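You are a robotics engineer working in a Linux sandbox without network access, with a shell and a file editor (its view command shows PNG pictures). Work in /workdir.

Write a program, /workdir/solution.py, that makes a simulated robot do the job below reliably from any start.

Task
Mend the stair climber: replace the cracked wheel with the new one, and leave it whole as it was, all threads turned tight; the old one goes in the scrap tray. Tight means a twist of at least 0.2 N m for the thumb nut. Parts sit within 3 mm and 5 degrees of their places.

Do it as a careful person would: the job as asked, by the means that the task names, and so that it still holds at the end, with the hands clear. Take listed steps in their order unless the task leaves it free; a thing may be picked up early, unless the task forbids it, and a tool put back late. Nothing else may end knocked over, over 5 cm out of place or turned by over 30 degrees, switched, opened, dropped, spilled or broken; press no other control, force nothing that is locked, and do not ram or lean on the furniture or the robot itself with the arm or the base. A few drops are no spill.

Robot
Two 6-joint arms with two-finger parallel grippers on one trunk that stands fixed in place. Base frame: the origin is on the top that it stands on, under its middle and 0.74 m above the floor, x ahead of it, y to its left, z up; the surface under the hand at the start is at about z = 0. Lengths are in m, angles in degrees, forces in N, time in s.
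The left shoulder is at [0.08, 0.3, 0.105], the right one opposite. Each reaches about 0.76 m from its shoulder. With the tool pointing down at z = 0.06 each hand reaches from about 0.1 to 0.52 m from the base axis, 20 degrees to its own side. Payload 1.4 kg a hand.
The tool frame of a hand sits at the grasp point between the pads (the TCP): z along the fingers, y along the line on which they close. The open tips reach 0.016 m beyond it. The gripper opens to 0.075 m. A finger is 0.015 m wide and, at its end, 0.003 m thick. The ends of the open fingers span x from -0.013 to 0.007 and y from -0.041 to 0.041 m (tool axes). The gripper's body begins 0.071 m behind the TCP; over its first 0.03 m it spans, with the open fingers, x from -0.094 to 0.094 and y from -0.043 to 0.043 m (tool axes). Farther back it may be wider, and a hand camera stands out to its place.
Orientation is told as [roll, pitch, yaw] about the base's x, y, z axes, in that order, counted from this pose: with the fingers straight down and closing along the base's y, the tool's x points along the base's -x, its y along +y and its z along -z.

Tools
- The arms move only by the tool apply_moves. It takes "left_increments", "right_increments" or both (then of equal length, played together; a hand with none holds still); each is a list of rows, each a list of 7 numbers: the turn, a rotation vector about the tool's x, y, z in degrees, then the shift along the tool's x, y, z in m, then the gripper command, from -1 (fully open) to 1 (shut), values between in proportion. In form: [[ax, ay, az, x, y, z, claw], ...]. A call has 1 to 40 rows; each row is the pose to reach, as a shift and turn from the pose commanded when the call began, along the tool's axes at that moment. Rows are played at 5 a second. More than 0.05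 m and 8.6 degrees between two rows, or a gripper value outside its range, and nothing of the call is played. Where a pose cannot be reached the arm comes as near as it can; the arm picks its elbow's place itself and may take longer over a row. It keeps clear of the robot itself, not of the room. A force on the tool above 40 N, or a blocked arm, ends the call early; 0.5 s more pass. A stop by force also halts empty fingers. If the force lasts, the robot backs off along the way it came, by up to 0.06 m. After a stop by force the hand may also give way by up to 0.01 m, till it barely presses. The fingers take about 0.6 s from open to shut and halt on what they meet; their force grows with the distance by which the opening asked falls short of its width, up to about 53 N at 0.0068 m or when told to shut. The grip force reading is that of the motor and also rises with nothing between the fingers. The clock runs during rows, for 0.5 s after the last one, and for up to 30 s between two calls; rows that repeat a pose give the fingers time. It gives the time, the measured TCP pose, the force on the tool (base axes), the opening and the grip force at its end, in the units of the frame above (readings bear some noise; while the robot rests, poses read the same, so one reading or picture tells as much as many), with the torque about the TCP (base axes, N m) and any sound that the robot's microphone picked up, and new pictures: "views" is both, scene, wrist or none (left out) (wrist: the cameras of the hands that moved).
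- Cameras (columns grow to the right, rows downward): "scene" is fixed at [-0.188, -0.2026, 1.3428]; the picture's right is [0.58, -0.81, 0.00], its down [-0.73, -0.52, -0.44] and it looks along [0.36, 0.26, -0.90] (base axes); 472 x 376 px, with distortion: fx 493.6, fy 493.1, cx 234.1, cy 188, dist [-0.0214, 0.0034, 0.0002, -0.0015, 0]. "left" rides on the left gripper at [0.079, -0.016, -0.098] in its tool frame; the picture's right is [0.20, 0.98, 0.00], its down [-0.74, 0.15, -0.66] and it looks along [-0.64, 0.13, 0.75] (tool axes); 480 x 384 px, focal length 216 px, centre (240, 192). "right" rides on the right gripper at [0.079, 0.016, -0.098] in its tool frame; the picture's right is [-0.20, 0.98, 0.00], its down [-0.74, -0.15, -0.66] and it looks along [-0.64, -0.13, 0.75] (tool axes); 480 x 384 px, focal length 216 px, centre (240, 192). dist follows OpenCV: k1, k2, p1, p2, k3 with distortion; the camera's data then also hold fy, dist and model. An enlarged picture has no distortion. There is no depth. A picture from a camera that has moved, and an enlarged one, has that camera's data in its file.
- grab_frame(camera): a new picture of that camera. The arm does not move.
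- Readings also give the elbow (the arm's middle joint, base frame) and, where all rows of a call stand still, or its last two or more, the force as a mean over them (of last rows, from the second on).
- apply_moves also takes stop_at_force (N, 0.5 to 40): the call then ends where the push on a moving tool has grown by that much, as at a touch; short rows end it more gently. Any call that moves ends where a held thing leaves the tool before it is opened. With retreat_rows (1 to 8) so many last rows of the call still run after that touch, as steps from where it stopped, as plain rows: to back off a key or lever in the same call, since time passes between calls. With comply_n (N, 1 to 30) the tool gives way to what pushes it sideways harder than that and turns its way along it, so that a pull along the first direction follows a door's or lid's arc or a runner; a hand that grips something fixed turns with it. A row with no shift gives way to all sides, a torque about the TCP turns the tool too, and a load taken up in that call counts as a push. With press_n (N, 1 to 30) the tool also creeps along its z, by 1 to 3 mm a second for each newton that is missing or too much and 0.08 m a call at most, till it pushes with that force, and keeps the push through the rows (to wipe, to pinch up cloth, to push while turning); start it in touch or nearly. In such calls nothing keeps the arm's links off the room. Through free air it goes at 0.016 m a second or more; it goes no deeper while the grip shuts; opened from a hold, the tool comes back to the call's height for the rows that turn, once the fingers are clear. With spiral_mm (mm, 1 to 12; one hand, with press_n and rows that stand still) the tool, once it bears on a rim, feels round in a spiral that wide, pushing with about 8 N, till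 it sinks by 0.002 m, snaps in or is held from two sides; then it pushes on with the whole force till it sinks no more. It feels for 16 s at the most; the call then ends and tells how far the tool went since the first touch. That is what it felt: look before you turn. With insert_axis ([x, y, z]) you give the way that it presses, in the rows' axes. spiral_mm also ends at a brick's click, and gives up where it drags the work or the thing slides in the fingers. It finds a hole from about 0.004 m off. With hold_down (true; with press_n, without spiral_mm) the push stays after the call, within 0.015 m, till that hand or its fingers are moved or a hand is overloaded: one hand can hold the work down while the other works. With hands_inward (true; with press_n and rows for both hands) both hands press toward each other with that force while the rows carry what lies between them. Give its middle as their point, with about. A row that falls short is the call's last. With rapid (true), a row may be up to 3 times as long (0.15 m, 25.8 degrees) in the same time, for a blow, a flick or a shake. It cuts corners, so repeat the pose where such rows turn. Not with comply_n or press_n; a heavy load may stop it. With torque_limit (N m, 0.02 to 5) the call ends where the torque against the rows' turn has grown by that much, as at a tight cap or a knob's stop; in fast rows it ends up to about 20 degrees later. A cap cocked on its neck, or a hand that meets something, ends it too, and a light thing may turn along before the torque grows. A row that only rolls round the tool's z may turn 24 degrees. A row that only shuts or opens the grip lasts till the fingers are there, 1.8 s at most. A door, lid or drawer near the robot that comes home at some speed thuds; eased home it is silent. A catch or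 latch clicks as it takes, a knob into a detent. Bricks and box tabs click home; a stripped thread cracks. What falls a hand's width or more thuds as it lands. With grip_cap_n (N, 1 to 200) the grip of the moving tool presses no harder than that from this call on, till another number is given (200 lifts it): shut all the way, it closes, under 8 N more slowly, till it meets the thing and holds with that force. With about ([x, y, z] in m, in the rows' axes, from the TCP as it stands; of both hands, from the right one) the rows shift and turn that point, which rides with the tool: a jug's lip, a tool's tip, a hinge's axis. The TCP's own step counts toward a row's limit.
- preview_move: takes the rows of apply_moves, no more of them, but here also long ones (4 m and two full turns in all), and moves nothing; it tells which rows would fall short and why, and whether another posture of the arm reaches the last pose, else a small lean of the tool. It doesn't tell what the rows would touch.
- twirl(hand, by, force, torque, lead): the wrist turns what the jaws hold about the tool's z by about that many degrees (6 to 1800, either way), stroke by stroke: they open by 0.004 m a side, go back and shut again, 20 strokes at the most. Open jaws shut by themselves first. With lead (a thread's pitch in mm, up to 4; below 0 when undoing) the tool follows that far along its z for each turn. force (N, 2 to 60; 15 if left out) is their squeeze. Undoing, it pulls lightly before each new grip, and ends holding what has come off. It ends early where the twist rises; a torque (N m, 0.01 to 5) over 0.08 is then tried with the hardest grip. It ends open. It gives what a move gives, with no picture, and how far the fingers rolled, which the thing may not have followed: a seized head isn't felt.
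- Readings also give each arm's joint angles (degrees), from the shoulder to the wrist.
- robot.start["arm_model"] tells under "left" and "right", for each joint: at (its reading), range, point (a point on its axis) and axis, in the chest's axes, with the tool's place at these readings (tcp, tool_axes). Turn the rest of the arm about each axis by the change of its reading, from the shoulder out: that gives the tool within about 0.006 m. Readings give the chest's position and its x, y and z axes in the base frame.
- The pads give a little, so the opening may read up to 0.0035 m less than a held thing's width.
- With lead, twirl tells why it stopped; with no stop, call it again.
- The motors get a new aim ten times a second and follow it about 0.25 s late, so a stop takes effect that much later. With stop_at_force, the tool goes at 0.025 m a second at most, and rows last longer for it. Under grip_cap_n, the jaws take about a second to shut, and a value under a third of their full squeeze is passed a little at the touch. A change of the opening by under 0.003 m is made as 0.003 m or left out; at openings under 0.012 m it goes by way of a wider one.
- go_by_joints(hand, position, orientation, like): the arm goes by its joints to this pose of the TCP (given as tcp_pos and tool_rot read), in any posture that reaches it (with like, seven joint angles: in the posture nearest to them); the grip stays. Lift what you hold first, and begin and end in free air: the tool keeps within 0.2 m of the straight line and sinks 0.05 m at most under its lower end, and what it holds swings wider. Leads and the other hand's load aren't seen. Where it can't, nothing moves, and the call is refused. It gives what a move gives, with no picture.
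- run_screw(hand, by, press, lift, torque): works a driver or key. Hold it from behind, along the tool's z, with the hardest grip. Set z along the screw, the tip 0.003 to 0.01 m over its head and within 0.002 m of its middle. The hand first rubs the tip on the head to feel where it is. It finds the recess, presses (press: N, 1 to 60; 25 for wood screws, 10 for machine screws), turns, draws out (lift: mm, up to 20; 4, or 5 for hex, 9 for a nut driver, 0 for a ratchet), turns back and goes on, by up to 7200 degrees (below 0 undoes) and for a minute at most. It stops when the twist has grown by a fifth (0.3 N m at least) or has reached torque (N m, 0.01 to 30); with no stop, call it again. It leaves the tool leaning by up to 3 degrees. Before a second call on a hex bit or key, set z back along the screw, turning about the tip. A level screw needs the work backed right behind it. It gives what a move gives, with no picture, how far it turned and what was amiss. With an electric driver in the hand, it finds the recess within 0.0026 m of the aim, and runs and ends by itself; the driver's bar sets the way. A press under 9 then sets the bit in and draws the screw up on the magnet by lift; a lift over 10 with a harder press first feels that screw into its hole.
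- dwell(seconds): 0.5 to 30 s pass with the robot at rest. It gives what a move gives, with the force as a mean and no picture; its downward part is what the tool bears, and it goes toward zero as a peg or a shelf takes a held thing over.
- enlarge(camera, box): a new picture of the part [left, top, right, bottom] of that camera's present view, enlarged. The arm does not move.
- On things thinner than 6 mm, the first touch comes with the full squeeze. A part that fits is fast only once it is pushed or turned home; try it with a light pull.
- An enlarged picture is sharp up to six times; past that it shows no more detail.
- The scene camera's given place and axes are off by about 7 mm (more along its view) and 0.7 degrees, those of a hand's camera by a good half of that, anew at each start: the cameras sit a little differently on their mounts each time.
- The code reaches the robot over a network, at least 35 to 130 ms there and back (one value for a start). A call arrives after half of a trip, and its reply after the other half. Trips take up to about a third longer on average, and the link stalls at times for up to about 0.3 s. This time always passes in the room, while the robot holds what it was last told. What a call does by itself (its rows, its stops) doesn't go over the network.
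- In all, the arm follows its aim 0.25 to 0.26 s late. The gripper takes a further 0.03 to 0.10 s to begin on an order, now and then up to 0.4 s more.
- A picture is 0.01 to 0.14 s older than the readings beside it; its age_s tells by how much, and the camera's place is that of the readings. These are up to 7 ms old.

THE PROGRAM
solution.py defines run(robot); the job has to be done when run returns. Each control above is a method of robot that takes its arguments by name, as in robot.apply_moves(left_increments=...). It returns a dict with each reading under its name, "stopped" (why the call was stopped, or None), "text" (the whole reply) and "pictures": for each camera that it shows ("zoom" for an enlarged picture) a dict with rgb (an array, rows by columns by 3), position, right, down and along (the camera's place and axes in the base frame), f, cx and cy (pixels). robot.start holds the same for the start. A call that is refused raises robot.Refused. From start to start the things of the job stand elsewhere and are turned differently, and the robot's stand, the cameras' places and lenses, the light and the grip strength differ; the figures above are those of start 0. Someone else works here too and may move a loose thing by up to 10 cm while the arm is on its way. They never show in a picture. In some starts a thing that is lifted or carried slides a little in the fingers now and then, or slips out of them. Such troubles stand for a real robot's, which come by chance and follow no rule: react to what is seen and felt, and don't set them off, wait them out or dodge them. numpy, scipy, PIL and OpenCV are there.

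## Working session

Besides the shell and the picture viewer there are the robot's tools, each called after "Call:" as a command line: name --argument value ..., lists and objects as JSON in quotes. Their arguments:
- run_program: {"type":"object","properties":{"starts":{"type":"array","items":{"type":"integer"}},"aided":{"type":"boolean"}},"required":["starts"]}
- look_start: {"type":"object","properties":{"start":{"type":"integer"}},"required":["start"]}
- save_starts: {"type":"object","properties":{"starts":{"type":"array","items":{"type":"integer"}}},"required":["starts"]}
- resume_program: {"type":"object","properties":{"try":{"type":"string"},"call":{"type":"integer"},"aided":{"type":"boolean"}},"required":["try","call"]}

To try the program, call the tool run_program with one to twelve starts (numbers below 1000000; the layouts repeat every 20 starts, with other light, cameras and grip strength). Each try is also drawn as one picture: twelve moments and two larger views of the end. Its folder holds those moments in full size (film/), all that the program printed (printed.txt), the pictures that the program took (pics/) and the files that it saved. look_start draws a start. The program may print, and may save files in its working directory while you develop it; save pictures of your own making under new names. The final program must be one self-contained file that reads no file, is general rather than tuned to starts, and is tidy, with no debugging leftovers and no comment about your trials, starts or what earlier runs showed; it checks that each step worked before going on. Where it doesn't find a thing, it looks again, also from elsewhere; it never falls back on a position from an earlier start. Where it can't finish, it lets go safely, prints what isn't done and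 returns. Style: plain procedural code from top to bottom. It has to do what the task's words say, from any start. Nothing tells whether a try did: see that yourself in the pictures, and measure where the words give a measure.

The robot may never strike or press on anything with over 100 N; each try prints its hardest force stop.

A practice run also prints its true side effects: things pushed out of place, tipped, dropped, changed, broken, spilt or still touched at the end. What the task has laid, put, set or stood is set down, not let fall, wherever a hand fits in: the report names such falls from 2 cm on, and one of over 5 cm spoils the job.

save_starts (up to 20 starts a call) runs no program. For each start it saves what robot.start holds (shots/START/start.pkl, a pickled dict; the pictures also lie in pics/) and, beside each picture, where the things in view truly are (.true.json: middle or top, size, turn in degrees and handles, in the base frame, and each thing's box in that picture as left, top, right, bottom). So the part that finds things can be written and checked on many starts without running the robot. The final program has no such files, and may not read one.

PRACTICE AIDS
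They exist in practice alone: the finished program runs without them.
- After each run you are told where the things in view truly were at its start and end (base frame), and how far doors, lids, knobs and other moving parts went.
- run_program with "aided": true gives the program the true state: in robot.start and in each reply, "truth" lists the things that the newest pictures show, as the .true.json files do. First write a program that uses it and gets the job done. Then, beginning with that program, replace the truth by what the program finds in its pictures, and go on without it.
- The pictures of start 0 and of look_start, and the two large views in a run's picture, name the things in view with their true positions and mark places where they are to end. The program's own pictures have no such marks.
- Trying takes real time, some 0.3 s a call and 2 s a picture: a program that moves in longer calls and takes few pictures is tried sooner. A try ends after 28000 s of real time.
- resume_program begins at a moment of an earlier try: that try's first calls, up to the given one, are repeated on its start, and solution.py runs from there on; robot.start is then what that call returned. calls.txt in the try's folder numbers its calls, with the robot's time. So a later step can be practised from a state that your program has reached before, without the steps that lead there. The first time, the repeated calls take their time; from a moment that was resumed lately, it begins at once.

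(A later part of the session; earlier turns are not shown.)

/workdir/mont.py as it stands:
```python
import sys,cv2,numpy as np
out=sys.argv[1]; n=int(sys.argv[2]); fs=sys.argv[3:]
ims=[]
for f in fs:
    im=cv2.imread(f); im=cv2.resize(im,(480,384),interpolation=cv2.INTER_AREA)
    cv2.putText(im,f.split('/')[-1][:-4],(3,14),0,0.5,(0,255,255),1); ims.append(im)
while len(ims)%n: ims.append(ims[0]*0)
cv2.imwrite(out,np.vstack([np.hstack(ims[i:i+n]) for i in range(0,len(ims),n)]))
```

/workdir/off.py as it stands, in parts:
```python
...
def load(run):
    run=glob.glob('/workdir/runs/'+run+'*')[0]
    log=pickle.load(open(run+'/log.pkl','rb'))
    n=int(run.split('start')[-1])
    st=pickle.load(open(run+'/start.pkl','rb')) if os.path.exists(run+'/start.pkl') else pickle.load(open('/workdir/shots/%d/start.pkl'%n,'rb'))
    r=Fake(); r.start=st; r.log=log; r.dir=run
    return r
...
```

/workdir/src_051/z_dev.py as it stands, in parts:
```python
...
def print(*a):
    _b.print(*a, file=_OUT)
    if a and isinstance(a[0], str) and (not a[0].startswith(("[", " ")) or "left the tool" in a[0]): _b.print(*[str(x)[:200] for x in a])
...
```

```bash
cd /workdir; sed -n 945,1015p solution.py; sed -n 1100,1292p solution.py
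```

```text
    tyres = np.array([tyre_brightness(view, job, seen, wheel) for wheel in job["wheels"]])
    if np.isnan(tyres).any() or tyres.max() < 1.4 * np.median(tyres):
        return False
    job["cracked"] = job["wheels"][int(np.argmax(tyres))]
    job["cracked"]["name"] = "cracked wheel"
    return True


def spread_of(kind, shift, tilt):
    spin = {"nut": 12, "plate": 8, "tray": 8, "wheel": 0.1}[kind]
    return [shift, shift, 0.004, 1.5, 1.5, spin] if kind == "tray" else [shift] * 3 + [tilt, tilt, spin]


def fit_part(view, kind, guess, shift, span):
    """The pose of a loose or held part near the guess, or None."""
    shape, spread = LOOSE_OUTLINES[kind], spread_of(kind, shift, 1.5)
    seen, support = best_fit(view, shape, guess, spread, span, 0.7)
    if kind == "nut" and support < 0.85:
        overturned, backing = best_fit(view, shape, seen @ pose(UP * NUT["height"], DOWN), spread, 0.004, 0.7)
        if backing > support + 0.1:
            seen, support = overturned, backing
    return seen if support > 0.5 else None


def fit_fallen(view, kind, guess):
    """Yields (support, pose) for each way in which a part may lie near the guess."""
    mark = pose(UP * KINDS[kind]["mark"])
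    for tilt, yaw in [(0, 0)] + [(tilt, yaw) for tilt in KINDS[kind]["tilts"] for yaw in range(0, 360, 45)]:
        tilted = guess @ mark @ pose(rotation=turn(np.radians(tilt) * toward(yaw))) @ inverse(mark)
        spread = spread_of(kind, 0.012, 12 if tilt % 180 else 1.5)
        seen, support = fit_pose(view, LOOSE_OUTLINES[kind], tilted, spread, 0.4 * KINDS[kind]["radius"], shown=0.75)
        yield support - 0.05 * bool(tilt % 90), seen


def view_of(arm, kind, T, margin):
    return past_load(arm, hand_view(arm, around(T, KINDS[kind]["radius"] + margin, 0, KINDS[kind]["height"])))


def see(arm, job, part):
    """Measures where a part is from the hand above it. False if it isn't where it was thought to be."""
    if part["place"] == "climber":
        part["pose"] = job["climber"] @ part["seat"]
        return align(arm, job)
    span = max(0.018, 0.35 * KINDS[part["kind"]]["radius"])
    seen = fit_part(view_of(arm, part["kind"], part["pose"], span), part["kind"], part["pose"], span / 3, span)
    if seen is not None:
        part["pose"] = seen
    return seen is not None


def see_grasp(arm):
    """Measures how the held part sits in the fingers."""
    kind, guess = arm["held"]["kind"], tool(arm) @ arm["grasp"]
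    view = hand_view(arm, around(guess, KINDS[kind]["radius"] + 0.004, 0, KINDS[kind]["height"]))
    seen = fit_part(view, kind, guess, 0.003, 0.006)
    if seen is not None:
        arm["grasp"] = inverse(tool(arm)) @ seen
    return seen is not None


def nut_height(arm, job, nut, guess):
    """How far a nut on its stud stands over its seat, or None if it isn't seen there."""
    T = raised(job["climber"] @ nut["seat"], guess)
    view = hand_view(arm, around(T, 0.018, 0, 0.015))
    seen, support = best_fit(view, ring_outline, T, [0.0002, 0.0002, 0.003, 0.1, 0.1, 0.1], 0.0, 0.7)
    return seen[2, 3] - NUT_SEAT if support > 0.5 else None


# ---------------------------------------------------------------- getting about over the bench

def loose(job, but):
            cost = np.degrees(np.mean(forced)) + abs(angle) / 120 + 3 * crowding + 500 * into_leaflet(job, low, points)
            rated.append((cost, low))
    return rated


def grasp_poses(arm, job, part, where):
    """Poses of the tool round a part that lies there, the cheaper the more nearly they are along its axis."""
    axis, pads = where[:3, 2], carry(where, UP * (KINDS[part["kind"]]["grip"] - PADS))

    def at(yaw, pitch):
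        across = unit(toward(yaw + 90) - (toward(yaw + 90) @ axis) * axis)
        down = unit(across[2] * across - UP)
        T = pose(pads - PADS * down, np.c_[np.cross(across, down), across, down])
        if pitch is None:
            pitch = np.clip(pitch_along(inverse(T) @ where), -MOST_PITCH, MOST_PITCH)
        return T @ pitched(pitch)

    def rated(pitch):
        return [(cost + abs(pitch_along(inverse(T) @ where)) / 2, T)
                for cost, T in rated_poses(arm, job, part, lambda yaw: at(yaw, pitch), 0.0) if cost < 30]

    in_line = rated(None)
    if in_line and stretch(arm, pads) > 0.18 and lean(where) < 8:
        return in_line
    # Close to the shoulder or to other things, or beside a tilted part, the hand may have no room to be in line.
    return in_line + [entry for pitch in (0, 15, -15, 28, -28, MOST_PITCH, -MOST_PITCH) for entry in rated(pitch)]


def placing_poses(arm, job, position, rise=0.0):
    """Poses of the tool that hold its part at this position, turned any way, as nearly upright as it can."""
    pitch = pitch_along(arm["grasp"])
    back = inverse(pitched(np.clip(pitch, -MOST_PITCH, MOST_PITCH) - pitch) @ arm["grasp"])
    return rated_poses(arm, job, arm["held"], lambda yaw: level(position, yaw - heading(back)) @ back, rise)


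def best_pose(arm, rated):
    return next((T for _, T in sorted(rated, key=lambda entry: entry[0]) if clears_robot(arm, T)), None)


def has_room(arm, job, part, spot):
    """Whether the hand can work at a spot; to right an overturned part it has to lean both ways there."""
    overturned = arm["held"] is part and lean(arm["grasp"], -UP) > 2 * MOST_PITCH
    point = spot + UP * KINDS[part["kind"]]["grip"]
    for pitch in (0, MOST_PITCH, -MOST_PITCH) if overturned else (0,):
        rated = rated_poses(arm, job, part, lambda yaw: hand_down(point, yaw) @ pitched(pitch), 0.0)
        if not any(cost < (7 if pitch else 10) for cost, _ in rated):
            return False
    return True


def choose_spot(arms, job, part):
    """A bare spot on the bench near the climber where these arms can set the part down and take it again."""
    grid, radius = job["grid"], KINDS[part["kind"]]["radius"]
    taken = obstacles(job, but=part)[:, :3].tolist() + job["blocked"]
    taken += [[*other["spot"][:2], KINDS[other["kind"]]["radius"] + 0.008]
              for other in job["parts"] if other is not part and other["spot"] is not None]
    taken = np.array(taken + [[*carry(job["climber"], (0.01, y, 0))[:2], 0.085] for y in (-0.03, 0.03)])
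    gap = (np.linalg.norm(grid[..., None, :] - taken[:, :2], axis=-1) - taken[:, 2]).min(-1) - radius
    unseen = np.maximum(0, radius + 0.015 - distance_transform_edt(job["bare"]) * (grid[1, 0, 0] - grid[0, 0, 0]))
    offsets = grid - job["climber"][:2, 3]
    cost = np.linalg.norm(offsets, axis=-1) + 8 * unseen + 2 * np.maximum(0, 0.055 - gap)
    for arm in arms:
        out = np.linalg.norm(grid - arm["points"][0, :2], axis=-1)
        cost = cost + 3 * np.maximum(0, out - 0.37) + 3 * np.maximum(0, 0.22 - out)
        cost = cost + 8 * np.maximum(0, 0.21 - from_other_arm(arm, grid))
    # The leaflet stands beyond the climber's front.
    cost[(gap < 0.02) | (offsets @ job["climber"][:2, 0] > 0.05) | ~clear_of_robot(job, grid, 0.185)] = np.inf
    while np.isfinite(cost.min()):
        spot = np.r_[grid[np.unravel_index(np.argmin(cost), cost.shape)], 0]
        if all(has_room(arm, job, part, spot) for arm in arms):
            return spot
        cost[np.linalg.norm(grid - spot[:2], axis=-1) < 0.015] = np.inf
    raise Trouble("there is no room on the bench for the " + part["name"])


def spot_is_bare(arm, spot, radius):
    view = past_load(arm, hand_view(arm, around(pose(spot), radius + 0.06, 0, 0)))
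    grid = ground_grid(spot, radius + 0.06, 0.003)
    bare, shown = bare_bench(view, grid)
    return (shown & ~bare & (np.linalg.norm(grid - spot[:2], axis=-1) < radius + 0.005)).sum() < 12


def viewpoint(arm, job, position, angle=0):
    """A pose as near over the position as is safe, from which the hand's camera has it in view."""
    for share in np.linspace(1, 0, 21):
        point = job["climber"][:3, 3] + share * (position - job["climber"][:3, 3]) * [1, 1, 0]
        if clear_of_robot(job, point, 0.19) and from_other_arm(arm, point) > 0.2 and stretch(arm, point) < 0.42 \
                and carry(inverse(job["climber"]), point)[0] < 0.06:
            break
    return hand_down(point + UP * 0.15, bearing(arm, point) + angle)


def known_marks(job, but):
    """The places at which the other nuts and wheels and the plate show, and how near to each this part can lie."""
    marks, gaps = [], []
    for part in job["parts"]:
        T = job["climber"] @ part["seat"] if part["place"] == "climber" else part["pose"]
        if part is not but and part["place"] not in ("hand", "lost") and T is not None and part["kind"] != "tray":
            marks.append(carry(T, UP * KINDS[part["kind"]]["mark"]))
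            gaps.append(1.2 * KINDS[part["kind"]]["radius"] if part["kind"] == but["kind"] else 0.012)
    return np.array(marks), np.array(gaps)


def sightings(view, job, part, centre, half, foot=0.0):
    """Places in the view where the part may lie: within reach, and not in line with another part."""
    eye, (marks, gaps), places = view["camera"][:3, 3], known_marks(job, part), []
    for T in find_parts(view, part["kind"], centre, half, foot):
        mark = carry(T, UP * KINDS[part["kind"]]["mark"])
        apart = np.linalg.norm(np.cross(marks - mark, unit(mark - eye)), axis=1) > np.maximum(0.016, 0.7 * gaps)
        if (apart.all() or part["kind"] in ("plate", "tray")) and clear_of_robot(job, mark, 0.09) \
                and carry(inverse(job["climber"]), mark)[0] < 0.19:
            places.append(T)
    return places[:4]


def rated_sightings(view, job, part, centre, half):
    """The sightings, each with how well the part's outline fits there: (support, place)."""
    return [(max(support for support, _ in fit_fallen(view, part["kind"], T)), T)
            for T in sightings(view, job, part, centre, half)]


def make_out(arm, job, part, place):
    """The pose near this one at which the hand's camera makes out the part, on the bench or the climber, or None."""
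    kind, view = part["kind"], past_load(arm, hand_view(arm))
    guesses = [T for foot in (0.0, 0.035, 0.07) for T in sightings(view, job, part, place[:3, 3], 0.18, foot)
               if foot == 0 or distance(T[:3, 3], job["climber"][:3, 3]) < 0.13] + [place]
    if part["seat"] is not None and distance(place[:3, 3], (job["climber"] @ part["seat"])[:3, 3]) < 0.12:
        guesses.insert(0, job["climber"] @ part["seat"])
    # The climber's lower star looks much like the plate.
    (marks, gaps), star, best = known_marks(job, part), carry(job["climber"], UP * (STAR["lower"] + 0.005)), (0.5, None)
    for guess in guesses:
        for support, seen in fit_fallen(view_of(arm, kind, guess, 0.02), kind, guess):
            mark = carry(seen, UP * KINDS[kind]["mark"])
            apart = (np.linalg.norm(marks - mark, axis=1) > gaps).all() and np.linalg.norm(star - mark) > 0.012
            if apart and support > best[0]:
                best = (support, seen)
        if best[0] > 0.7:
            break
    return best[1]


def search(arm, job, part):
    """Yields where a lost part is, looking where it was, where the scene camera sees its like, and round about."""
    last = job["climber"] if part["pose"] is None else part["pose"]
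    places = [pose(reach * toward(360 * k / count)) @ last
              for reach, count in ((0.0, 1), (0.1, 5), (0.22, 8)) for k in range(count)]
    half, hints = 0.5 if part["kind"] == "tray" else 0.2, []
    while places:
        place = places.pop(0)
        travel(arm, job, viewpoint(arm, job, place[:3, 3]))
        if distance(tool(arm)[:3, 3], job["climber"][:3, 3]) < 0.1:
            align(arm, job)
        seen = make_out(arm, job, part, place)
        if seen is not None:
            yield seen
        for support, T in rated_sightings(scene_view(job, around(place, half, 0, 0)), job, part, place[:3, 3], half):
            likely = support > 0.7 or part["kind"] == "tray"
            if len(hints) < 8 + 8 * likely and all(distance(T[:3, 3], hint[:3, 3]) > 0.02 for hint in hints):
                hints.append(T)
                places.insert(0 if likely else len(places), T)


# ---------------------------------------------------------------- taking and placing

def middle(part):
    return carry(part["pose"], UP * KINDS[part["kind"]]["height"] / 2)


def clearance(part):
    """From its grip, the hand has to rise this far for the fingertips to be clear over a part."""
    kind = KINDS[part["kind"]]
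    return kind["height"] + TIP + (0.006 if lean(part["pose"]) < 8 else 0.014) - kind["grip"]


def hover_over(arm, job, part):
    """Brings the open fingers over a part and measures it. Returns the pose to grip it at, or None."""
    for _ in range(3):
        rated, before, was = grasp_poses(arm, job, part, part["pose"]), part["pose"], middle(part)
        if part["kind"] == "plate" and part["place"] == "bench":
            # The plate goes back the way round that it was, so the wrist has to be at ease over its seat too.
            needed = heading(job["climber"]) - heading(before) - bearing(arm, job["climber"][:3, 3])
            rated = [(cost + abs(wrapped(heading(T) + needed)) / 60, T) for cost, T in rated]
        goal = best_pose(arm, rated)
        if goal is None:
            break
        travel(arm, job, goal @ pose(-UP * (clearance(part) + 0.008)), KINDS[part["kind"]]["width"] + FINGER_ROOM)
        if not see(arm, job, part):
            break
        if distance(middle(part), was) < 0.008 and lean(part["pose"], before[:3, 2]) < 10:
            return pose(middle(part) - was) @ goal
    return None
```

```bash
cd /workdir; ls runs/051_start210/pics | grep png | sed -n '/^22[0-9]/,/^26/p' | tr '\n' ' '; P=runs/051_start210/pics; python mont.py m.png 4 $(ls $P/2[2-5]?_zoom.png | head -16)
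```

```text
222_zoom.png 223_zoom.png 228_zoom.png 232_zoom.png 235_zoom.png 237_zoom.png 240_zoom.png 243_zoom.png 245_zoom.png 246_zoom.png 251_zoom.png 254_zoom.png 257_zoom.png 259_zoom.png 263_zoom.png 
```

View /workdir/m.png

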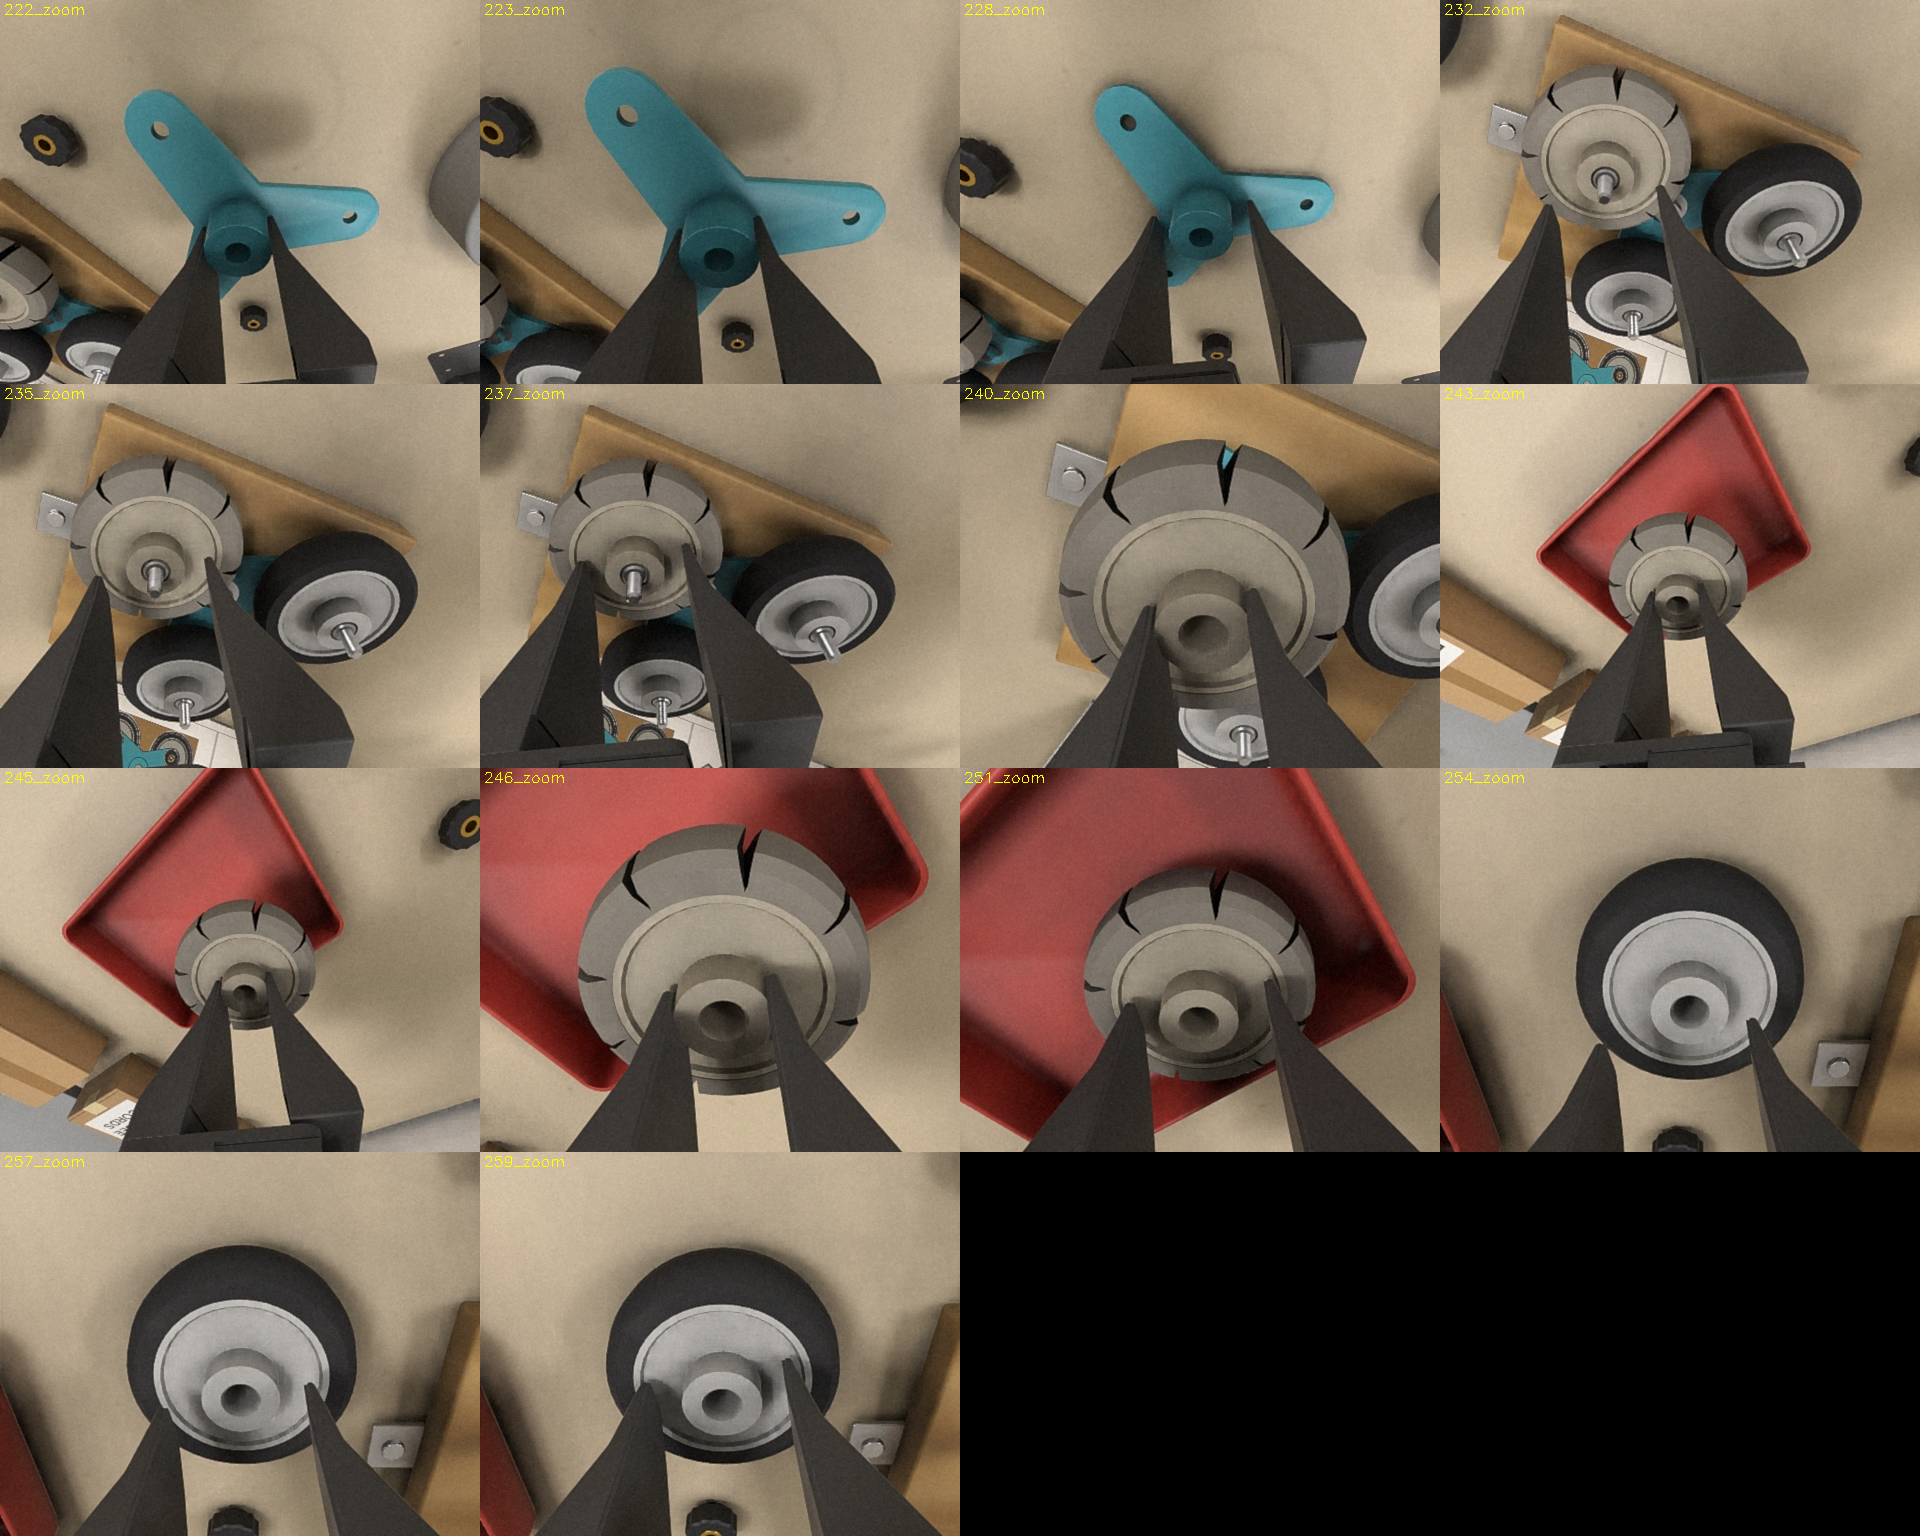

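```bash
cd /workdir; sed -n 1,60p solution.py; cat off.py; sed -n 1765,1805p solution.py; grep -n "def fit_pose" -A75 solution.py
```

```text
"""Mend the stair climber: change its cracked wheel and close it up again.

Poses are 4 x 4 matrices. The arm's readings are off by millimetres and degrees, so the hand's
camera measures each part by fitting its outline, and the arm is steered by those measurements.
"""
import cv2
import numpy as np
from scipy.ndimage import distance_transform_edt, map_coordinates
from scipy.spatial import ConvexHull
from scipy.spatial.transform import Rotation

# The climber (m). Its frame lies on the bench under its middle, x toward the front axle.
# A part's frame lies in the middle of its foot.
AXLE_CIRCLE = 0.054
WHEEL_SEAT, PLATE_SEAT, NUT_SEAT, STUD_TOP = 0.025, 0.066, 0.071, 0.080
THREAD_PITCH, THREAD_LENGTH = 0.001, 0.006
TIGHT = 0.45  # N m beyond the wrist's own friction; the task asks for 0.2

# The edges that the cameras see.
BOARD = {"back": -0.0649, "front": 0.0849, "side": 0.085, "top": 0.0182, "foot": 0.001}
STAR = {"corner": 0.0232, "side": 0.014, "end": 0.0138, "top": 0.0044, "foot": 0.0006,
        "hole": 0.0057, "boss": 0.0269, "lower": 0.0197}
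WHEEL = {"rim": 0.02805, "rim height": 0.0305, "bore": 0.00575, "hub": 0.0396}
TYRE = [(radius, 0.02 + side * height) for radius, height in ((0.038, 0.004), (0.0372, 0.0077), (0.0346, 0.0108))
        for side in (-1, 1)]
NUT = {"ring": 0.00546, "lower ring": 0.0052, "height": 0.0149, "radius": 0.01245, "lobe": 0.00036,
       "top": 0.0138, "foot": 0.0036}
NUT_BODY = [(0.0092, 0.0), (0.0128, 0.0036), (0.0128, 0.0138), (0.0113, 0.0149)]
TRAY = {"length": 0.16, "width": 0.12, "rim": 0.035, "floor": 0.004}
LEAFLET = {"nearest": 0.125, "slope": 0.6}

# For each kind of part: its size, its width where it is gripped, the TCP's height over its foot,
# the height of what shows where it lies, and the tilts (degrees) at which it may lie after a fall.
KINDS = {
    "nut": {"radius": 0.014, "height": 0.015, "width": 0.0245, "grip": 0.020, "mark": 0.010, "tilts": (25, 90, 180)},
    "plate": {"radius": 0.068, "height": 0.027, "width": 0.029, "grip": 0.025, "mark": 0.005, "tilts": (18, 36)},
    "wheel": {"radius": 0.038, "height": 0.040, "width": 0.023, "grip": 0.0475, "mark": 0.036, "tilts": (25, 50, 80)},
    "tray": {"radius": 0.1, "height": 0.035, "mark": 0.025, "tilts": ()}}

# The hand and the arm.
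TIP, PADS = 0.016, 0.012  # the fingers' ends, and where they grip, lie this far beyond the TCP
WRIST = np.array([0.0, 0.0, -0.2])
FULL_OPENING, FINGER_ROOM = 0.075, 0.018
MOST_PITCH = 36.0  # degrees; with more, the gripper's body would meet the bench
ASKEW = 4.5  # degrees by which a part may sit tilted in the fingers when it is put on
JOINTS = [0, 1, 3, 4, 5, 6]  # of the seven joint readings, the ones that exist
LAG = np.array([0.4, 0.9, 0.8, 0.65, 0.6, 0.55])  # degrees by which friction holds each joint back
LEAST_BEND = 38.0  # degrees; with a straighter elbow the arm no longer follows its rows well
DOWN = np.diag([-1.0, 1.0, -1.0])
UP = np.array([0.0, 0.0, 1.0])

# Picture channels; each outline names the one that is higher inside it than outside.
LIGHT, DARK, TEAL, WOOD, WARM, RED, GREY = range(7)


class Trouble(Exception):
    """A step can't be finished."""


class Slipped(Exception):
"""offline helpers"""
import glob, pickle, json, cv2, numpy as np, os
for p in sorted(glob.glob('/workdir/src/[a-y]_*.py')): exec(open(p).read())
np.set_printoptions(precision=2, suppress=True, linewidth=200)
def pic(path):
    d=json.load(open(path[:-4]+'.json')); d['rgb']=cv2.imread(path)[...,::-1].copy(); return d
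class Fake: pass
def load(run):
    run=glob.glob('/workdir/runs/'+run+'*')[0]
    log=pickle.load(open(run+'/log.pkl','rb'))
    n=int(run.split('start')[-1])
    st=pickle.load(open(run+'/start.pkl','rb')) if os.path.exists(run+'/start.pkl') else pickle.load(open('/workdir/shots/%d/start.pkl'%n,'rb'))
    r=Fake(); r.start=st; r.log=log; r.dir=run
    return r
def at_call(r,arm,n):
    """arm state and picture at call n"""
    for name,k,rep in r.log[:n]:
        if arm['side']+'_tcp_pos' in rep: last=rep
    read(arm,last)
    k=sum(name in('enlarge','grab_frame') for name,_,_ in r.log[:n])
    return pic([f for f in sorted(glob.glob(r.dir+'/pics/*.png'),key=lambda f:int(os.path.basename(f).split('_')[0])) if not os.path.basename(f).startswith('000')][k-1])
def draw(view,shape,T,name,k=2):
    im=np.clip(view['rgb'],0,255).astype(np.uint8)[...,::-1].copy()
    im[view['open']==0]=im[view['open']==0]//2+np.array([60,0,60],np.uint8)
    im=cv2.resize(im,None,fx=k,fy=k,interpolation=cv2.INTER_CUBIC)
    for p in trace(view,shape,T)[1]: cv2.circle(im,tuple(np.round((p*k+(k-1)/2)*8).astype(int).tolist()),10,(0,0,255),-1,cv2.LINE_AA,3)
    cv2.imwrite(name,im)
def aims(r,side,upto=None):
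    """commanded joints and readings after each move"""
    arm=make_arm(r,side); T=forward(arm,arm['q'])[0]; out=[]
    for n,(name,k,rep) in enumerate(r.log[:upto],1):
        if name=='apply_moves' and side+'_increments' in k:
            row=np.array(k[side+'_increments'][-1]); T=T@pose(row[3:6],turn(np.radians(row[:3]))); read(arm,rep)
            if rep['stopped']: T=forward(arm,arm['q'])[0]
            out.append((n,solve(arm,T,arm['q']),arm['q'].copy(),rep))
    return out
class Replay:
    def __init__(s,r):
        s.start=r.start; s.log=r.log; s.n=0; s.k=0; s.Refused=Exception
        s.files=[f for f in sorted(glob.glob(r.dir+'/pics/*.png'),key=lambda f:int(os.path.basename(f).split('_')[0])) if not os.path.basename(f).startswith('000')]
    def __getattr__(s,name):
        def call(**k):
            nm,kk,rep=s.log[s.n]; s.n+=1; assert nm==name,(nm,name,s.n); rep=dict(rep)
            if name in('enlarge','grab_frame'): rep['pictures']={'zoom':pic(s.files[s.k])}; s.k+=1
            return rep
        return call
def fits(run):
    """(call, view, shape name, T, support, parts) of each fit of a run"""
    run=glob.glob('/workdir/runs/'+run+'*')[0]
    log=pickle.load(open(run+'/log.pkl','rb')); F=pickle.load(open(run+'/fits.pkl','rb'))
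    files=[f for f in sorted(glob.glob(run+'/pics/*.png'),key=lambda f:int(os.path.basename(f).split('_')[0])) if 'zoom' in os.path.basename(f)]
    calls=[n for n,(name,_,_) in enumerate(log,1) if name=='enlarge']
    first=F[0][0]; base=0
    if first>len(log) or os.path.exists(run+'/resumed'): pass
    base=min(f[0] for f in F)-calls[0] if min(f[0] for f in F)>30 else 0
    assert len(files)==len(calls),(len(files),len(calls))
    for n,meta,op,name,T,s,parts in F:
        def get(n=n,meta=meta,op=op):
            v=make_view(pic(files[calls.index(n-base)]),meta['camera']); v['open']=np.unpackbits(op)[:v['open'].size].reshape(v['open'].shape); return v
        yield n,get,name,T,s,parts
def marked(view,shape,T,size=(640,512)):
    pts,px,nm,ch=trace(view,shape,T)
    reach=int(np.clip(round(0.0005*view['f']/np.median((pts-view['camera'][:3,3])@view['camera'][:3,2])),2,200))
    off,ok=edge_offsets(view,px,nm,ch,reach)
    im=np.clip(view['rgb'],0,255).astype(np.uint8)[...,::-1].copy(); im[view['open']==0]=im[view['open']==0]//2+np.array([60,0,60],np.uint8)
    k=size[0]/im.shape[1]; im=cv2.resize(im,size,interpolation=cv2.INTER_CUBIC)
    for p,o,g in zip(px,off,ok): cv2.circle(im,tuple(np.round((p*k+(k-1)/2)*8).astype(int).tolist()),14,(0,255,0) if g and abs(o)<reach/2 else (0,255,255) if g else (0,0,255),-1,cv2.LINE_AA,3)
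    return im
def sheet(ims,cols,name='/workdir/m.png'):
    ims=list(ims)+[np.zeros_like(ims[0])]*(-len(ims)%cols)
    cv2.imwrite(name,np.vstack([np.hstack(ims[i:i+cols]) for i in range(0,len(ims),cols)]))
    return arm


def survey_bench(arm, job):
    """Finds the new wheel, the tray, and bare spots for the parts that come off."""
    spare, centre = job["spare"], job["climber"][:2, 3]

    def sighted(thing, half, least):
        rated = [entry for view in scenes for entry in rated_sightings(view, job, thing, centre, half)]
        return max(rated + [(least, None)], key=lambda entry: entry[0])[1]

    scenes, closer = [scene_view(job), job["scene"]], [hand_view(arm)]
    spare["pose"] = sighted(spare, 0.35, 0.5)
    spare["pose"] = next(search(arm, job, spare), None)
    if spare["pose"] is None:
        raise Trouble("the new wheel can't be found")
    scenes.append(scene_view(job))
    closer.append(hand_view(arm))
    job["tray"]["pose"] = sighted(job["tray"], 0.55, 0.0)
    job["grid"] = ground_grid(centre, 0.36, 0.01)
    job["bare"] = np.any([bare_bench(view, job["grid"])[0] for view in scenes + closer], axis=0)
    for part in [job["plate"]] + job["nuts"]:
        part["spot"] = choose_spot([arm], job, part)


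def change_arms(old, new, job):
    """Takes one hand away and brings in the other, setting its offsets by the climber."""
    if new is old:
        return
    retire(old, job)
    if not new["calibrated"]:
        wake(new)
    centre = job["climber"][:3, 3]
    facing, back = bearing(new, centre), max(0.02, stretch(new, centre) - 0.38)
    for angle in (0, 30, -30):
        travel(new, job, hand_down(centre - back * toward(facing) + UP * 0.15, facing + angle))
        if align(new, job):
            return


def discard(arm, job):
460:def fit_pose(view, shape, guess, spread, span, shown=0.4):
461-    """Fits a shape's pose to the edges in the view.
462-
463-    spread is how far the guess may be off: three lengths (m) and three angles (degrees), in the
464-    shape's axes. Returns the pose and its support: the share of the outline in view
465-    that lies on edges, counted as if at least the share given by shown were in view.
466-    """
467-    axes, camera = np.kron(np.eye(2), guess[:3, :3]), view["camera"]
468-    prior = axes @ np.diag(1 / np.r_[spread[:3], np.radians(spread[3:])] ** 2) @ axes.T
469-    T = slide_to_edges(view, shape, guess, span) if span else guess
470-    widths = [0.01, 0.007, 0.005, 0.0035, 0.0025, 0.0016, 0.001, 0.0007, 0.0005, 0.0005]
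471-    for width in [w for w in widths if w <= max(0.0035, 0.6 * max(spread[:3]))]:
472-        points, pixels, normals, channels = trace(view, shape, T)
473-        if len(points) < 8:
474-            return guess, 0.0
475-        depth = (points - camera[:3, 3]) @ camera[:3, 2]
476-        reach = int(np.clip(round(width * view["f"] / np.median(depth)), 2, 200))
477-        offsets, found = edge_offsets(view, pixels, normals, channels, reach)
478-        inward = -(normals * (pixels - view["centre"])).sum(1) / view["f"]
479-        slope = np.c_[normals, inward] @ camera[:3, :3].T * (view["f"] / depth)[:, None]
480-        rows, offsets, step = np.c_[slope, np.cross(points - T[:3, 3], slope)][found], offsets[found], np.zeros(6)
481-        for _ in range(4):
482-            left = offsets - rows @ step
483-            weight = (abs(left) < reach) / (reach ** 2 / 4 + 4 * left ** 2)
484-            step = np.linalg.solve(rows.T @ (rows * weight[:, None]) + prior,
485-                                   rows.T @ (weight * offsets) + prior @ difference(guess, T))
486-        T = nudged(T, step)
487-    whole = len(shape(carry(inverse(T), camera[:3, 3])))
488-    return T, float((abs(offsets - rows @ step) < reach / 2).sum() / max(len(points), shown * whole))
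489-
490-
491-def best_fit(view, shape, guess, spread, span, enough):
492-    """Fits from the guess and, till the support is enough, from guesses around it: pose, support."""
493-    axes = np.kron(np.eye(2), guess[:3, :3])
494-    size = np.r_[spread[:3], np.radians(spread[3:])]
495-    changes = [np.zeros(6)] + [sign * np.eye(6)[k] for k in (2, 3, 4, 5) for sign in (1, -1)]
496-    best = (guess, 0.0)
497-    for change in changes:
498-        T, support = fit_pose(view, shape, nudged(guess, axes @ (0.7 * change * size)), spread, span)
499-        if support > best[1]:
500-            best = (T, support)
501-        if support > enough:
502-            break
503-    return best
504-
505-
506-# ---------------------------------------------------------------- finding things on the bench
507-
508-def ground_grid(centre, half, pitch):
509-    line = np.arange(-half, half + pitch / 2, pitch)
510-    return np.stack(np.meshgrid(centre[0] + line, centre[1] + line, indexing="ij"), -1)
511-
512-
513-def from_above(view, grid, height):
514-    """The picture laid onto a level plane, and where on it the picture shows something."""
515-    points = np.concatenate([grid, np.full(grid.shape[:2] + (1,), height)], -1)
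516-    pixels = np.clip(project(view, points), -1e4, 1e4).astype(np.float32)
517-    rgb = cv2.remap(view["rgb"], pixels[..., 0], pixels[..., 1], cv2.INTER_LINEAR)
518-    shown = cv2.remap(view["open"], pixels[..., 0], pixels[..., 1], cv2.INTER_NEAREST) > 0
519-    ahead = (points - view["camera"][:3, 3]) @ view["camera"][:3, 2] > 0.02
520-    return rgb, shown & ahead
521-
522-
523-def colour_at(view, points):
524-    pixels = project(view, points)
525-    return np.stack([map_coordinates(view["rgb"][..., k], pixels.T[::-1], order=1, mode="nearest")
526-                     for k in range(3)], -1)
527-
528-
529-def tealness(rgb):
530-    return ((rgb[..., 1] + rgb[..., 2]) / 2 - rgb[..., 0]) / (rgb.mean(-1) + 15)
531-
532-
533-def redness(rgb):
534-    return (rgb[..., 0] - rgb[..., 1] - np.abs(rgb[..., 1] - rgb[..., 2])) / (rgb[..., 0] + 20)
535-
```

```bash
cd /workdir; ls shots | head -50 | tr '\n' ' '; python - <<'E'
import json,glob
for s in sorted(glob.glob('shots/*'),key=lambda x:int(x.split('/')[-1])):
    for f in glob.glob(s+'/pics/*scene*.true.json'):
        d=json.load(open(f))
        d=d if isinstance(d,list) else d.get('things',d)
        for t in d:
            if 'tray' in t['name']: print(s,{k:v for k,v in t.items() if k!='name'})
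E
cat runs/051_start210/pics/243_zoom.json
```

```text
0 1 10 11 12 13 14 15 16 17 18 19 2 3 4 5 6 7 8 9 shots/0 {'top': [0.33, -0.125, 0.004], 'size': [0.148, 0.108], 'yaw': -90.0}
shots/0 {'centre': [0.33, -0.125, 0.018], 'size': [0.16, 0.12, 0.035], 'yaw': -90.0, 'tilt': 0, 'foot_top_z': [0.0, 0.035], 'box': [281, 213, 351, 278]}
shots/1 {'top': [0.28, -0.425, 0.004], 'size': [0.148, 0.108], 'yaw': -90.0}
shots/1 {'centre': [0.28, -0.425, 0.018], 'size': [0.16, 0.12, 0.035], 'yaw': -90.0, 'tilt': 0, 'foot_top_z': [0.0, 0.035], 'box': [240, 91, 292, 142]}
shots/2 {'top': [0.33, -0.425, 0.004], 'size': [0.148, 0.108], 'yaw': -90.0}
shots/2 {'centre': [0.33, -0.425, 0.018], 'size': [0.16, 0.12, 0.035], 'yaw': -90.0, 'tilt': 0, 'foot_top_z': [0.0, 0.035], 'box': [284, 113, 348, 165]}
shots/3 {'top': [0.33, -0.125, 0.004], 'size': [0.148, 0.108], 'yaw': -90.0}
shots/3 {'centre': [0.33, -0.125, 0.018], 'size': [0.16, 0.12, 0.035], 'yaw': -90.0, 'tilt': 0, 'foot_top_z': [0.0, 0.035], 'box': [261, 191, 320, 242]}
shots/4 {'top': [0.33, -0.425, 0.004], 'size': [0.148, 0.108], 'yaw': -90.0}
shots/4 {'centre': [0.33, -0.425, 0.018], 'size': [0.16, 0.12, 0.035], 'yaw': -90.0, 'tilt': 0, 'foot_top_z': [0.0, 0.035], 'box': [269, 145, 332, 209]}
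shots/5 {'top': [0.33, -0.425, 0.004], 'size': [0.148, 0.108], 'yaw': -90.0}
shots/5 {'centre': [0.33, -0.425, 0.018], 'size': [0.16, 0.12, 0.035], 'yaw': -90.0, 'tilt': 0, 'foot_top_z': [0.0, 0.035], 'box': [316, 145, 385, 194]}
shots/6 {'top': [0.33, -0.425, 0.004], 'size': [0.148, 0.108], 'yaw': -90.0}
shots/6 {'centre': [0.33, -0.425, 0.018], 'size': [0.16, 0.12, 0.035], 'yaw': -90.0, 'tilt': 0, 'foot_top_z': [0.0, 0.035], 'box': [273, 188, 323, 237]}
shots/7 {'centre': [0.28, -0.425, 0.018], 'size': [0.16, 0.12, 0.035], 'yaw': -90.0, 'tilt': 0, 'foot_top_z': [0.0, 0.035], 'box': [353, 168, 400, 220]}
shots/8 {'top': [0.33, -0.425, 0.004], 'size': [0.148, 0.108], 'yaw': -90.0}
shots/8 {'centre': [0.33, -0.425, 0.018], 'size': [0.16, 0.12, 0.035], 'yaw': -90.0, 'tilt': 0, 'foot_top_z': [0.0, 0.035], 'box': [247, 151, 321, 213]}
shots/9 {'centre': [0.28, -0.425, 0.018], 'size': [0.16, 0.12, 0.035], 'yaw': -90.0, 'tilt': 0, 'foot_top_z': [0.0, 0.035], 'box': [308, 140, 382, 188]}
shots/10 {'top': [0.33, -0.425, 0.004], 'size': [0.148, 0.108], 'yaw': -90.0}
shots/10 {'centre': [0.33, -0.425, 0.018], 'size': [0.16, 0.12, 0.035], 'yaw': -90.0, 'tilt': 0, 'foot_top_z': [0.0, 0.035], 'box': [366, 164, 419, 215]}
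shots/11 {'top': [0.33, -0.475, 0.004], 'size': [0.148, 0.108], 'yaw': -90.0}
shots/11 {'centre': [0.33, -0.475, 0.018], 'size': [0.16, 0.12, 0.035], 'yaw': -90.0, 'tilt': 0, 'foot_top_z': [0.0, 0.035], 'box': [265, 130, 329, 170]}
shots/12 {'top': [0.33, -0.475, 0.004], 'size': [0.148, 0.108], 'yaw': -90.0}
shots/12 {'centre': [0.33, -0.475, 0.018], 'size': [0.16, 0.12, 0.035], 'yaw': -90.0, 'tilt': 0, 'foot_top_z': [0.0, 0.035], 'box': [232, 82, 289, 133]}
shots/13 {'top': [0.463, -0.209, 0.004], 'size': [0.148, 0.108], 'yaw': -45.0}
shots/13 {'centre': [0.463, -0.209, 0.018], 'size': [0.16, 0.12, 0.035], 'yaw': -45.0, 'tilt': 0, 'foot_top_z': [0.0, 0.035], 'box': [306, 145, 367, 199]}
shots/14 {'top': [0.33, -0.425, 0.004], 'size': [0.148, 0.108], 'yaw': -90.0}
shots/14 {'centre': [0.33, -0.425, 0.018], 'size': [0.16, 0.12, 0.035], 'yaw': -90.0, 'tilt': 0, 'foot_top_z': [0.0, 0.035], 'box': [292, 137, 350, 186]}
shots/15 {'top': [0.33, -0.425, 0.004], 'size': [0.148, 0.108], 'yaw': -90.0}
shots/15 {'centre': [0.33, -0.425, 0.018], 'size': [0.16, 0.12, 0.035], 'yaw': -90.0, 'tilt': 0, 'foot_top_z': [0.0, 0.035], 'box': [310, 131, 360, 174]}
shots/16 {'top': [0.33, -0.475, 0.004], 'size': [0.148, 0.108], 'yaw': -90.0}
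shots/16 {'centre': [0.33, -0.475, 0.018], 'size': [0.16, 0.12, 0.035], 'yaw': -90.0, 'tilt': 0, 'foot_top_z': [0.0, 0.035], 'box': [246, 179, 306, 231]}
shots/17 {'top': [0.33, -0.425, 0.004], 'size': [0.148, 0.108], 'yaw': -90.0}
shots/17 {'centre': [0.33, -0.425, 0.018], 'size': [0.16, 0.12, 0.035], 'yaw': -90.0, 'tilt': 0, 'foot_top_z': [0.0, 0.035], 'box': [310, 181, 369, 238]}
shots/18 {'top': [0.33, -0.475, 0.004], 'size': [0.148, 0.108], 'yaw': -90.0}
shots/18 {'centre': [0.33, -0.475, 0.018], 'size': [0.16, 0.12, 0.035], 'yaw': -90.0, 'tilt': 0, 'foot_top_z': [0.0, 0.035], 'box': [318, 129, 386, 177]}
shots/19 {'top': [0.28, -0.425, 0.004], 'size': [0.148, 0.108], 'yaw': -90.0}
shots/19 {'centre': [0.28, -0.425, 0.018], 'size': [0.16, 0.12, 0.035], 'yaw': -90.0, 'tilt': 0, 'foot_top_z': [0.0, 0.035], 'box': [262, 179, 321, 232]}
{"position": [0.2594, -0.3754, 0.2015], "right": [0.5873, 0.8092, 0.012], "down": [0.596, -0.4425, 0.67], "along": [0.5475, -0.3863, -0.7422], "f": 266.4, "cx": 246.2, "cy": 236.3, "age_s": 0.025}
```

```bash
cd /workdir; grep -n "def make_view" -A32 solution.py; grep -n "def hand_view" -A32 solution.py;  grep -n "def past_load" -A22 solution.py; grep -n "def slide_to_edges" -A28 solution.py; grep -n "def scene_view" -A22 solution.py; cat build.sh; ls runs/041_start200 | head
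```

```text
370:def make_view(picture, camera=None):
371-    """A picture with its channels; camera is its pose, if not the one that it came with."""
372-    rgb = cv2.GaussianBlur(np.asarray(picture["rgb"], np.float32), (0, 0), 0.8)
373-    r, g, b = rgb.transpose(2, 0, 1)
374-    light = (r + g + b) / 3
375-    channels = np.stack([light, -light, (g + b) / 2 - r, r - b, r, 200 * (r - g) / (r + 20), b - 1.7 * r])
376-    return {"rgb": rgb, "channels": channels, "camera": camera_pose(picture) if camera is None else camera,
377-            "f": picture["f"], "centre": np.array([picture["cx"], picture["cy"]]) - 0.5,
378-            "k1": picture["dist"][0] if "dist" in picture else 0.0,
379-            "open": np.ones(light.shape, np.uint8)}
380-
381-
382-def camera_pose(picture):
383-    axes = np.array([picture["right"], picture["down"], picture["along"]], float).T
384-    return pose(picture["position"], Rotation.from_matrix(axes).as_matrix())
385-
386-
387-def project(view, points):
388-    local = (np.asarray(points) - view["camera"][:3, 3]) @ view["camera"][:3, :3]
389-    flat = local[..., :2] / np.maximum(local[..., 2:], 1e-3)
390-    if view["k1"]:
391-        flat = flat * (1 + view["k1"] * np.minimum((flat ** 2).sum(-1, keepdims=True), 1.0))
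392-    return view["centre"] + view["f"] * flat
393-
394-
395-def covered(view, hulls, margin):
396-    """The view without what these convex bodies hide."""
397-    mask = view["open"].copy()
398-    for hull in hulls:
399-        corners = cv2.convexHull(np.clip(project(view, hull), -5000, 5000).astype(np.int32))
400-        cv2.fillConvexPoly(mask, corners, 0)
401-        cv2.polylines(mask, [corners], True, 0, max(1, int(2 * margin * view["f"] / 0.12)))
402-    return dict(view, open=mask)
868:def hand_view(arm, points=None):
869-    """A view from the hand's camera with the fingers masked."""
870-    view = enlarged(arm["robot"], arm["side"], dict(arm["lens"], camera=tool(arm) @ arm["mount"]), points)
871-    if arm["calibrated"]:
872-        view = covered(view, [carry(tool(arm), hull) for hull in finger_hulls(arm["opening"])], 0.0012)
873-    return view
874-
875-
876-def past_load(arm, view):
877-    """The view with what the hand holds masked too."""
878-    if not arm["held"]:
879-        return view
880-    return covered(view, [hull_of(solid) for solid in solids_of(arm["held"]["kind"], tool(arm) @ arm["grasp"])], 0.0015)
881-
882-
883-def calibrate_camera(arm):
884-    """Finds how the camera sits on the hand from where it sees the fingertips."""
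885-    grip(arm, 0.05)
886-    outline, T = finger_outline(arm["opening"]), tool(arm)
887-    view = hand_view(arm, around(T, 0.042, -0.025, 0.02))
888-    seen, support = best_fit(view, lambda eye: outline, T, [0.005] * 3 + [0.4] * 3, 0.012, 0.85)
889-    if support > 0.7:
890-        arm["mount"], arm["calibrated"] = inverse(seen) @ view["camera"], True
891-    return arm["calibrated"]
892-
893-
894-def offsets_for(arm, climber, seen):
895-    """The joint offsets at which the climber, seen at one pose, would be seen at the other."""
896-    return solve(arm, climber @ inverse(seen) @ tool(arm), arm["q"]) - arm["q"]
897-
898-
899-def align(arm, job):
900-    """Corrects the arm's offsets by a look at the climber."""
876:def past_load(arm, view):
877-    """The view with what the hand holds masked too."""
878-    if not arm["held"]:
879-        return view
880-    return covered(view, [hull_of(solid) for solid in solids_of(arm["held"]["kind"], tool(arm) @ arm["grasp"])], 0.0015)
881-
882-
883-def calibrate_camera(arm):
884-    """Finds how the camera sits on the hand from where it sees the fingertips."""
885-    grip(arm, 0.05)
886-    outline, T = finger_outline(arm["opening"]), tool(arm)
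887-    view = hand_view(arm, around(T, 0.042, -0.025, 0.02))
888-    seen, support = best_fit(view, lambda eye: outline, T, [0.005] * 3 + [0.4] * 3, 0.012, 0.85)
889-    if support > 0.7:
890-        arm["mount"], arm["calibrated"] = inverse(seen) @ view["camera"], True
891-    return arm["calibrated"]
892-
893-
894-def offsets_for(arm, climber, seen):
895-    """The joint offsets at which the climber, seen at one pose, would be seen at the other."""
896-    return solve(arm, climber @ inverse(seen) @ tool(arm), arm["q"]) - arm["q"]
897-
898-
438:def slide_to_edges(view, shape, T, span):
439-    """Shifts the pose across the view, by up to span (m), to where the outline meets most edges."""
440-    _, pixels, normals, channels = trace(view, shape, T)
441-    if len(pixels) < 10:
442-        return T
443-    depth = (T[:3, 3] - view["camera"][:3, 3]) @ view["camera"][:3, 2]
444-    scale = view["f"] / depth
445-    step = max(1.5, span * scale / 16)
446-    soft = np.stack([cv2.GaussianBlur(c, (0, 0), 0.6 * step) for c in view["channels"]])
447-    line = np.arange(-16, 17) * step
448-    line = line[abs(line) <= span * scale + 0.01]
449-    shifts = np.stack(np.meshgrid(line, line), -1).reshape(-1, 2)
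450-    height, width = view["open"].shape
451-
452-    def level_at(offset):
453-        at = np.round(pixels + offset * normals + shifts[:, None]).astype(int)
454-        return soft[channels.astype(int), np.clip(at[..., 1], 0, height - 1), np.clip(at[..., 0], 0, width - 1)]
455-
456-    best = shifts[np.argmax(np.tanh((level_at(-step) - level_at(step)) / 20).mean(1))]
457-    return pose(view["camera"][:3, :2] @ best / scale) @ T
458-
459-
460-def fit_pose(view, shape, guess, spread, span, shown=0.4):
461-    """Fits a shape's pose to the edges in the view.
462-
463-    spread is how far the guess may be off: three lengths (m) and three angles (degrees), in the
464-    shape's axes. Returns the pose and its support: the share of the outline in view
465-    that lies on edges, counted as if at least the share given by shown were in view.
466-    """
864:def scene_view(job, points=None):
865-    return enlarged(job["robot"], "scene", job["scene"], points)
866-
867-
868-def hand_view(arm, points=None):
869-    """A view from the hand's camera with the fingers masked."""
870-    view = enlarged(arm["robot"], arm["side"], dict(arm["lens"], camera=tool(arm) @ arm["mount"]), points)
871-    if arm["calibrated"]:
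872-        view = covered(view, [carry(tool(arm), hull) for hull in finger_hulls(arm["opening"])], 0.0012)
873-    return view
874-
875-
876-def past_load(arm, view):
877-    """The view with what the hand holds masked too."""
878-    if not arm["held"]:
879-        return view
880-    return covered(view, [hull_of(solid) for solid in solids_of(arm["held"]["kind"], tool(arm) @ arm["grasp"])], 0.0015)
881-
882-
883-def calibrate_camera(arm):
884-    """Finds how the camera sits on the hand from where it sees the fingertips."""
885-    grip(arm, 0.05)
886-    outline, T = finger_outline(arm["opening"]), tool(arm)
#!/bin/bash
# usage: build.sh [experiment.py]  (dev build)
cd /workdir
python3 - "$@" <<'P'
import sys,glob
parts=sorted(glob.glob('src/[a-y]_*.py'))
if sys.argv[1:]!=['final']: parts+=['src/z_dev.py']+sys.argv[1:]
open('solution.py','w').write('\n\n'.join(open(p).read().rstrip('\n')+'\n' for p in parts))
P
python3 -m py_compile solution.py
calls.txt
film
film.png
pics
printed.txt
solution.py
```

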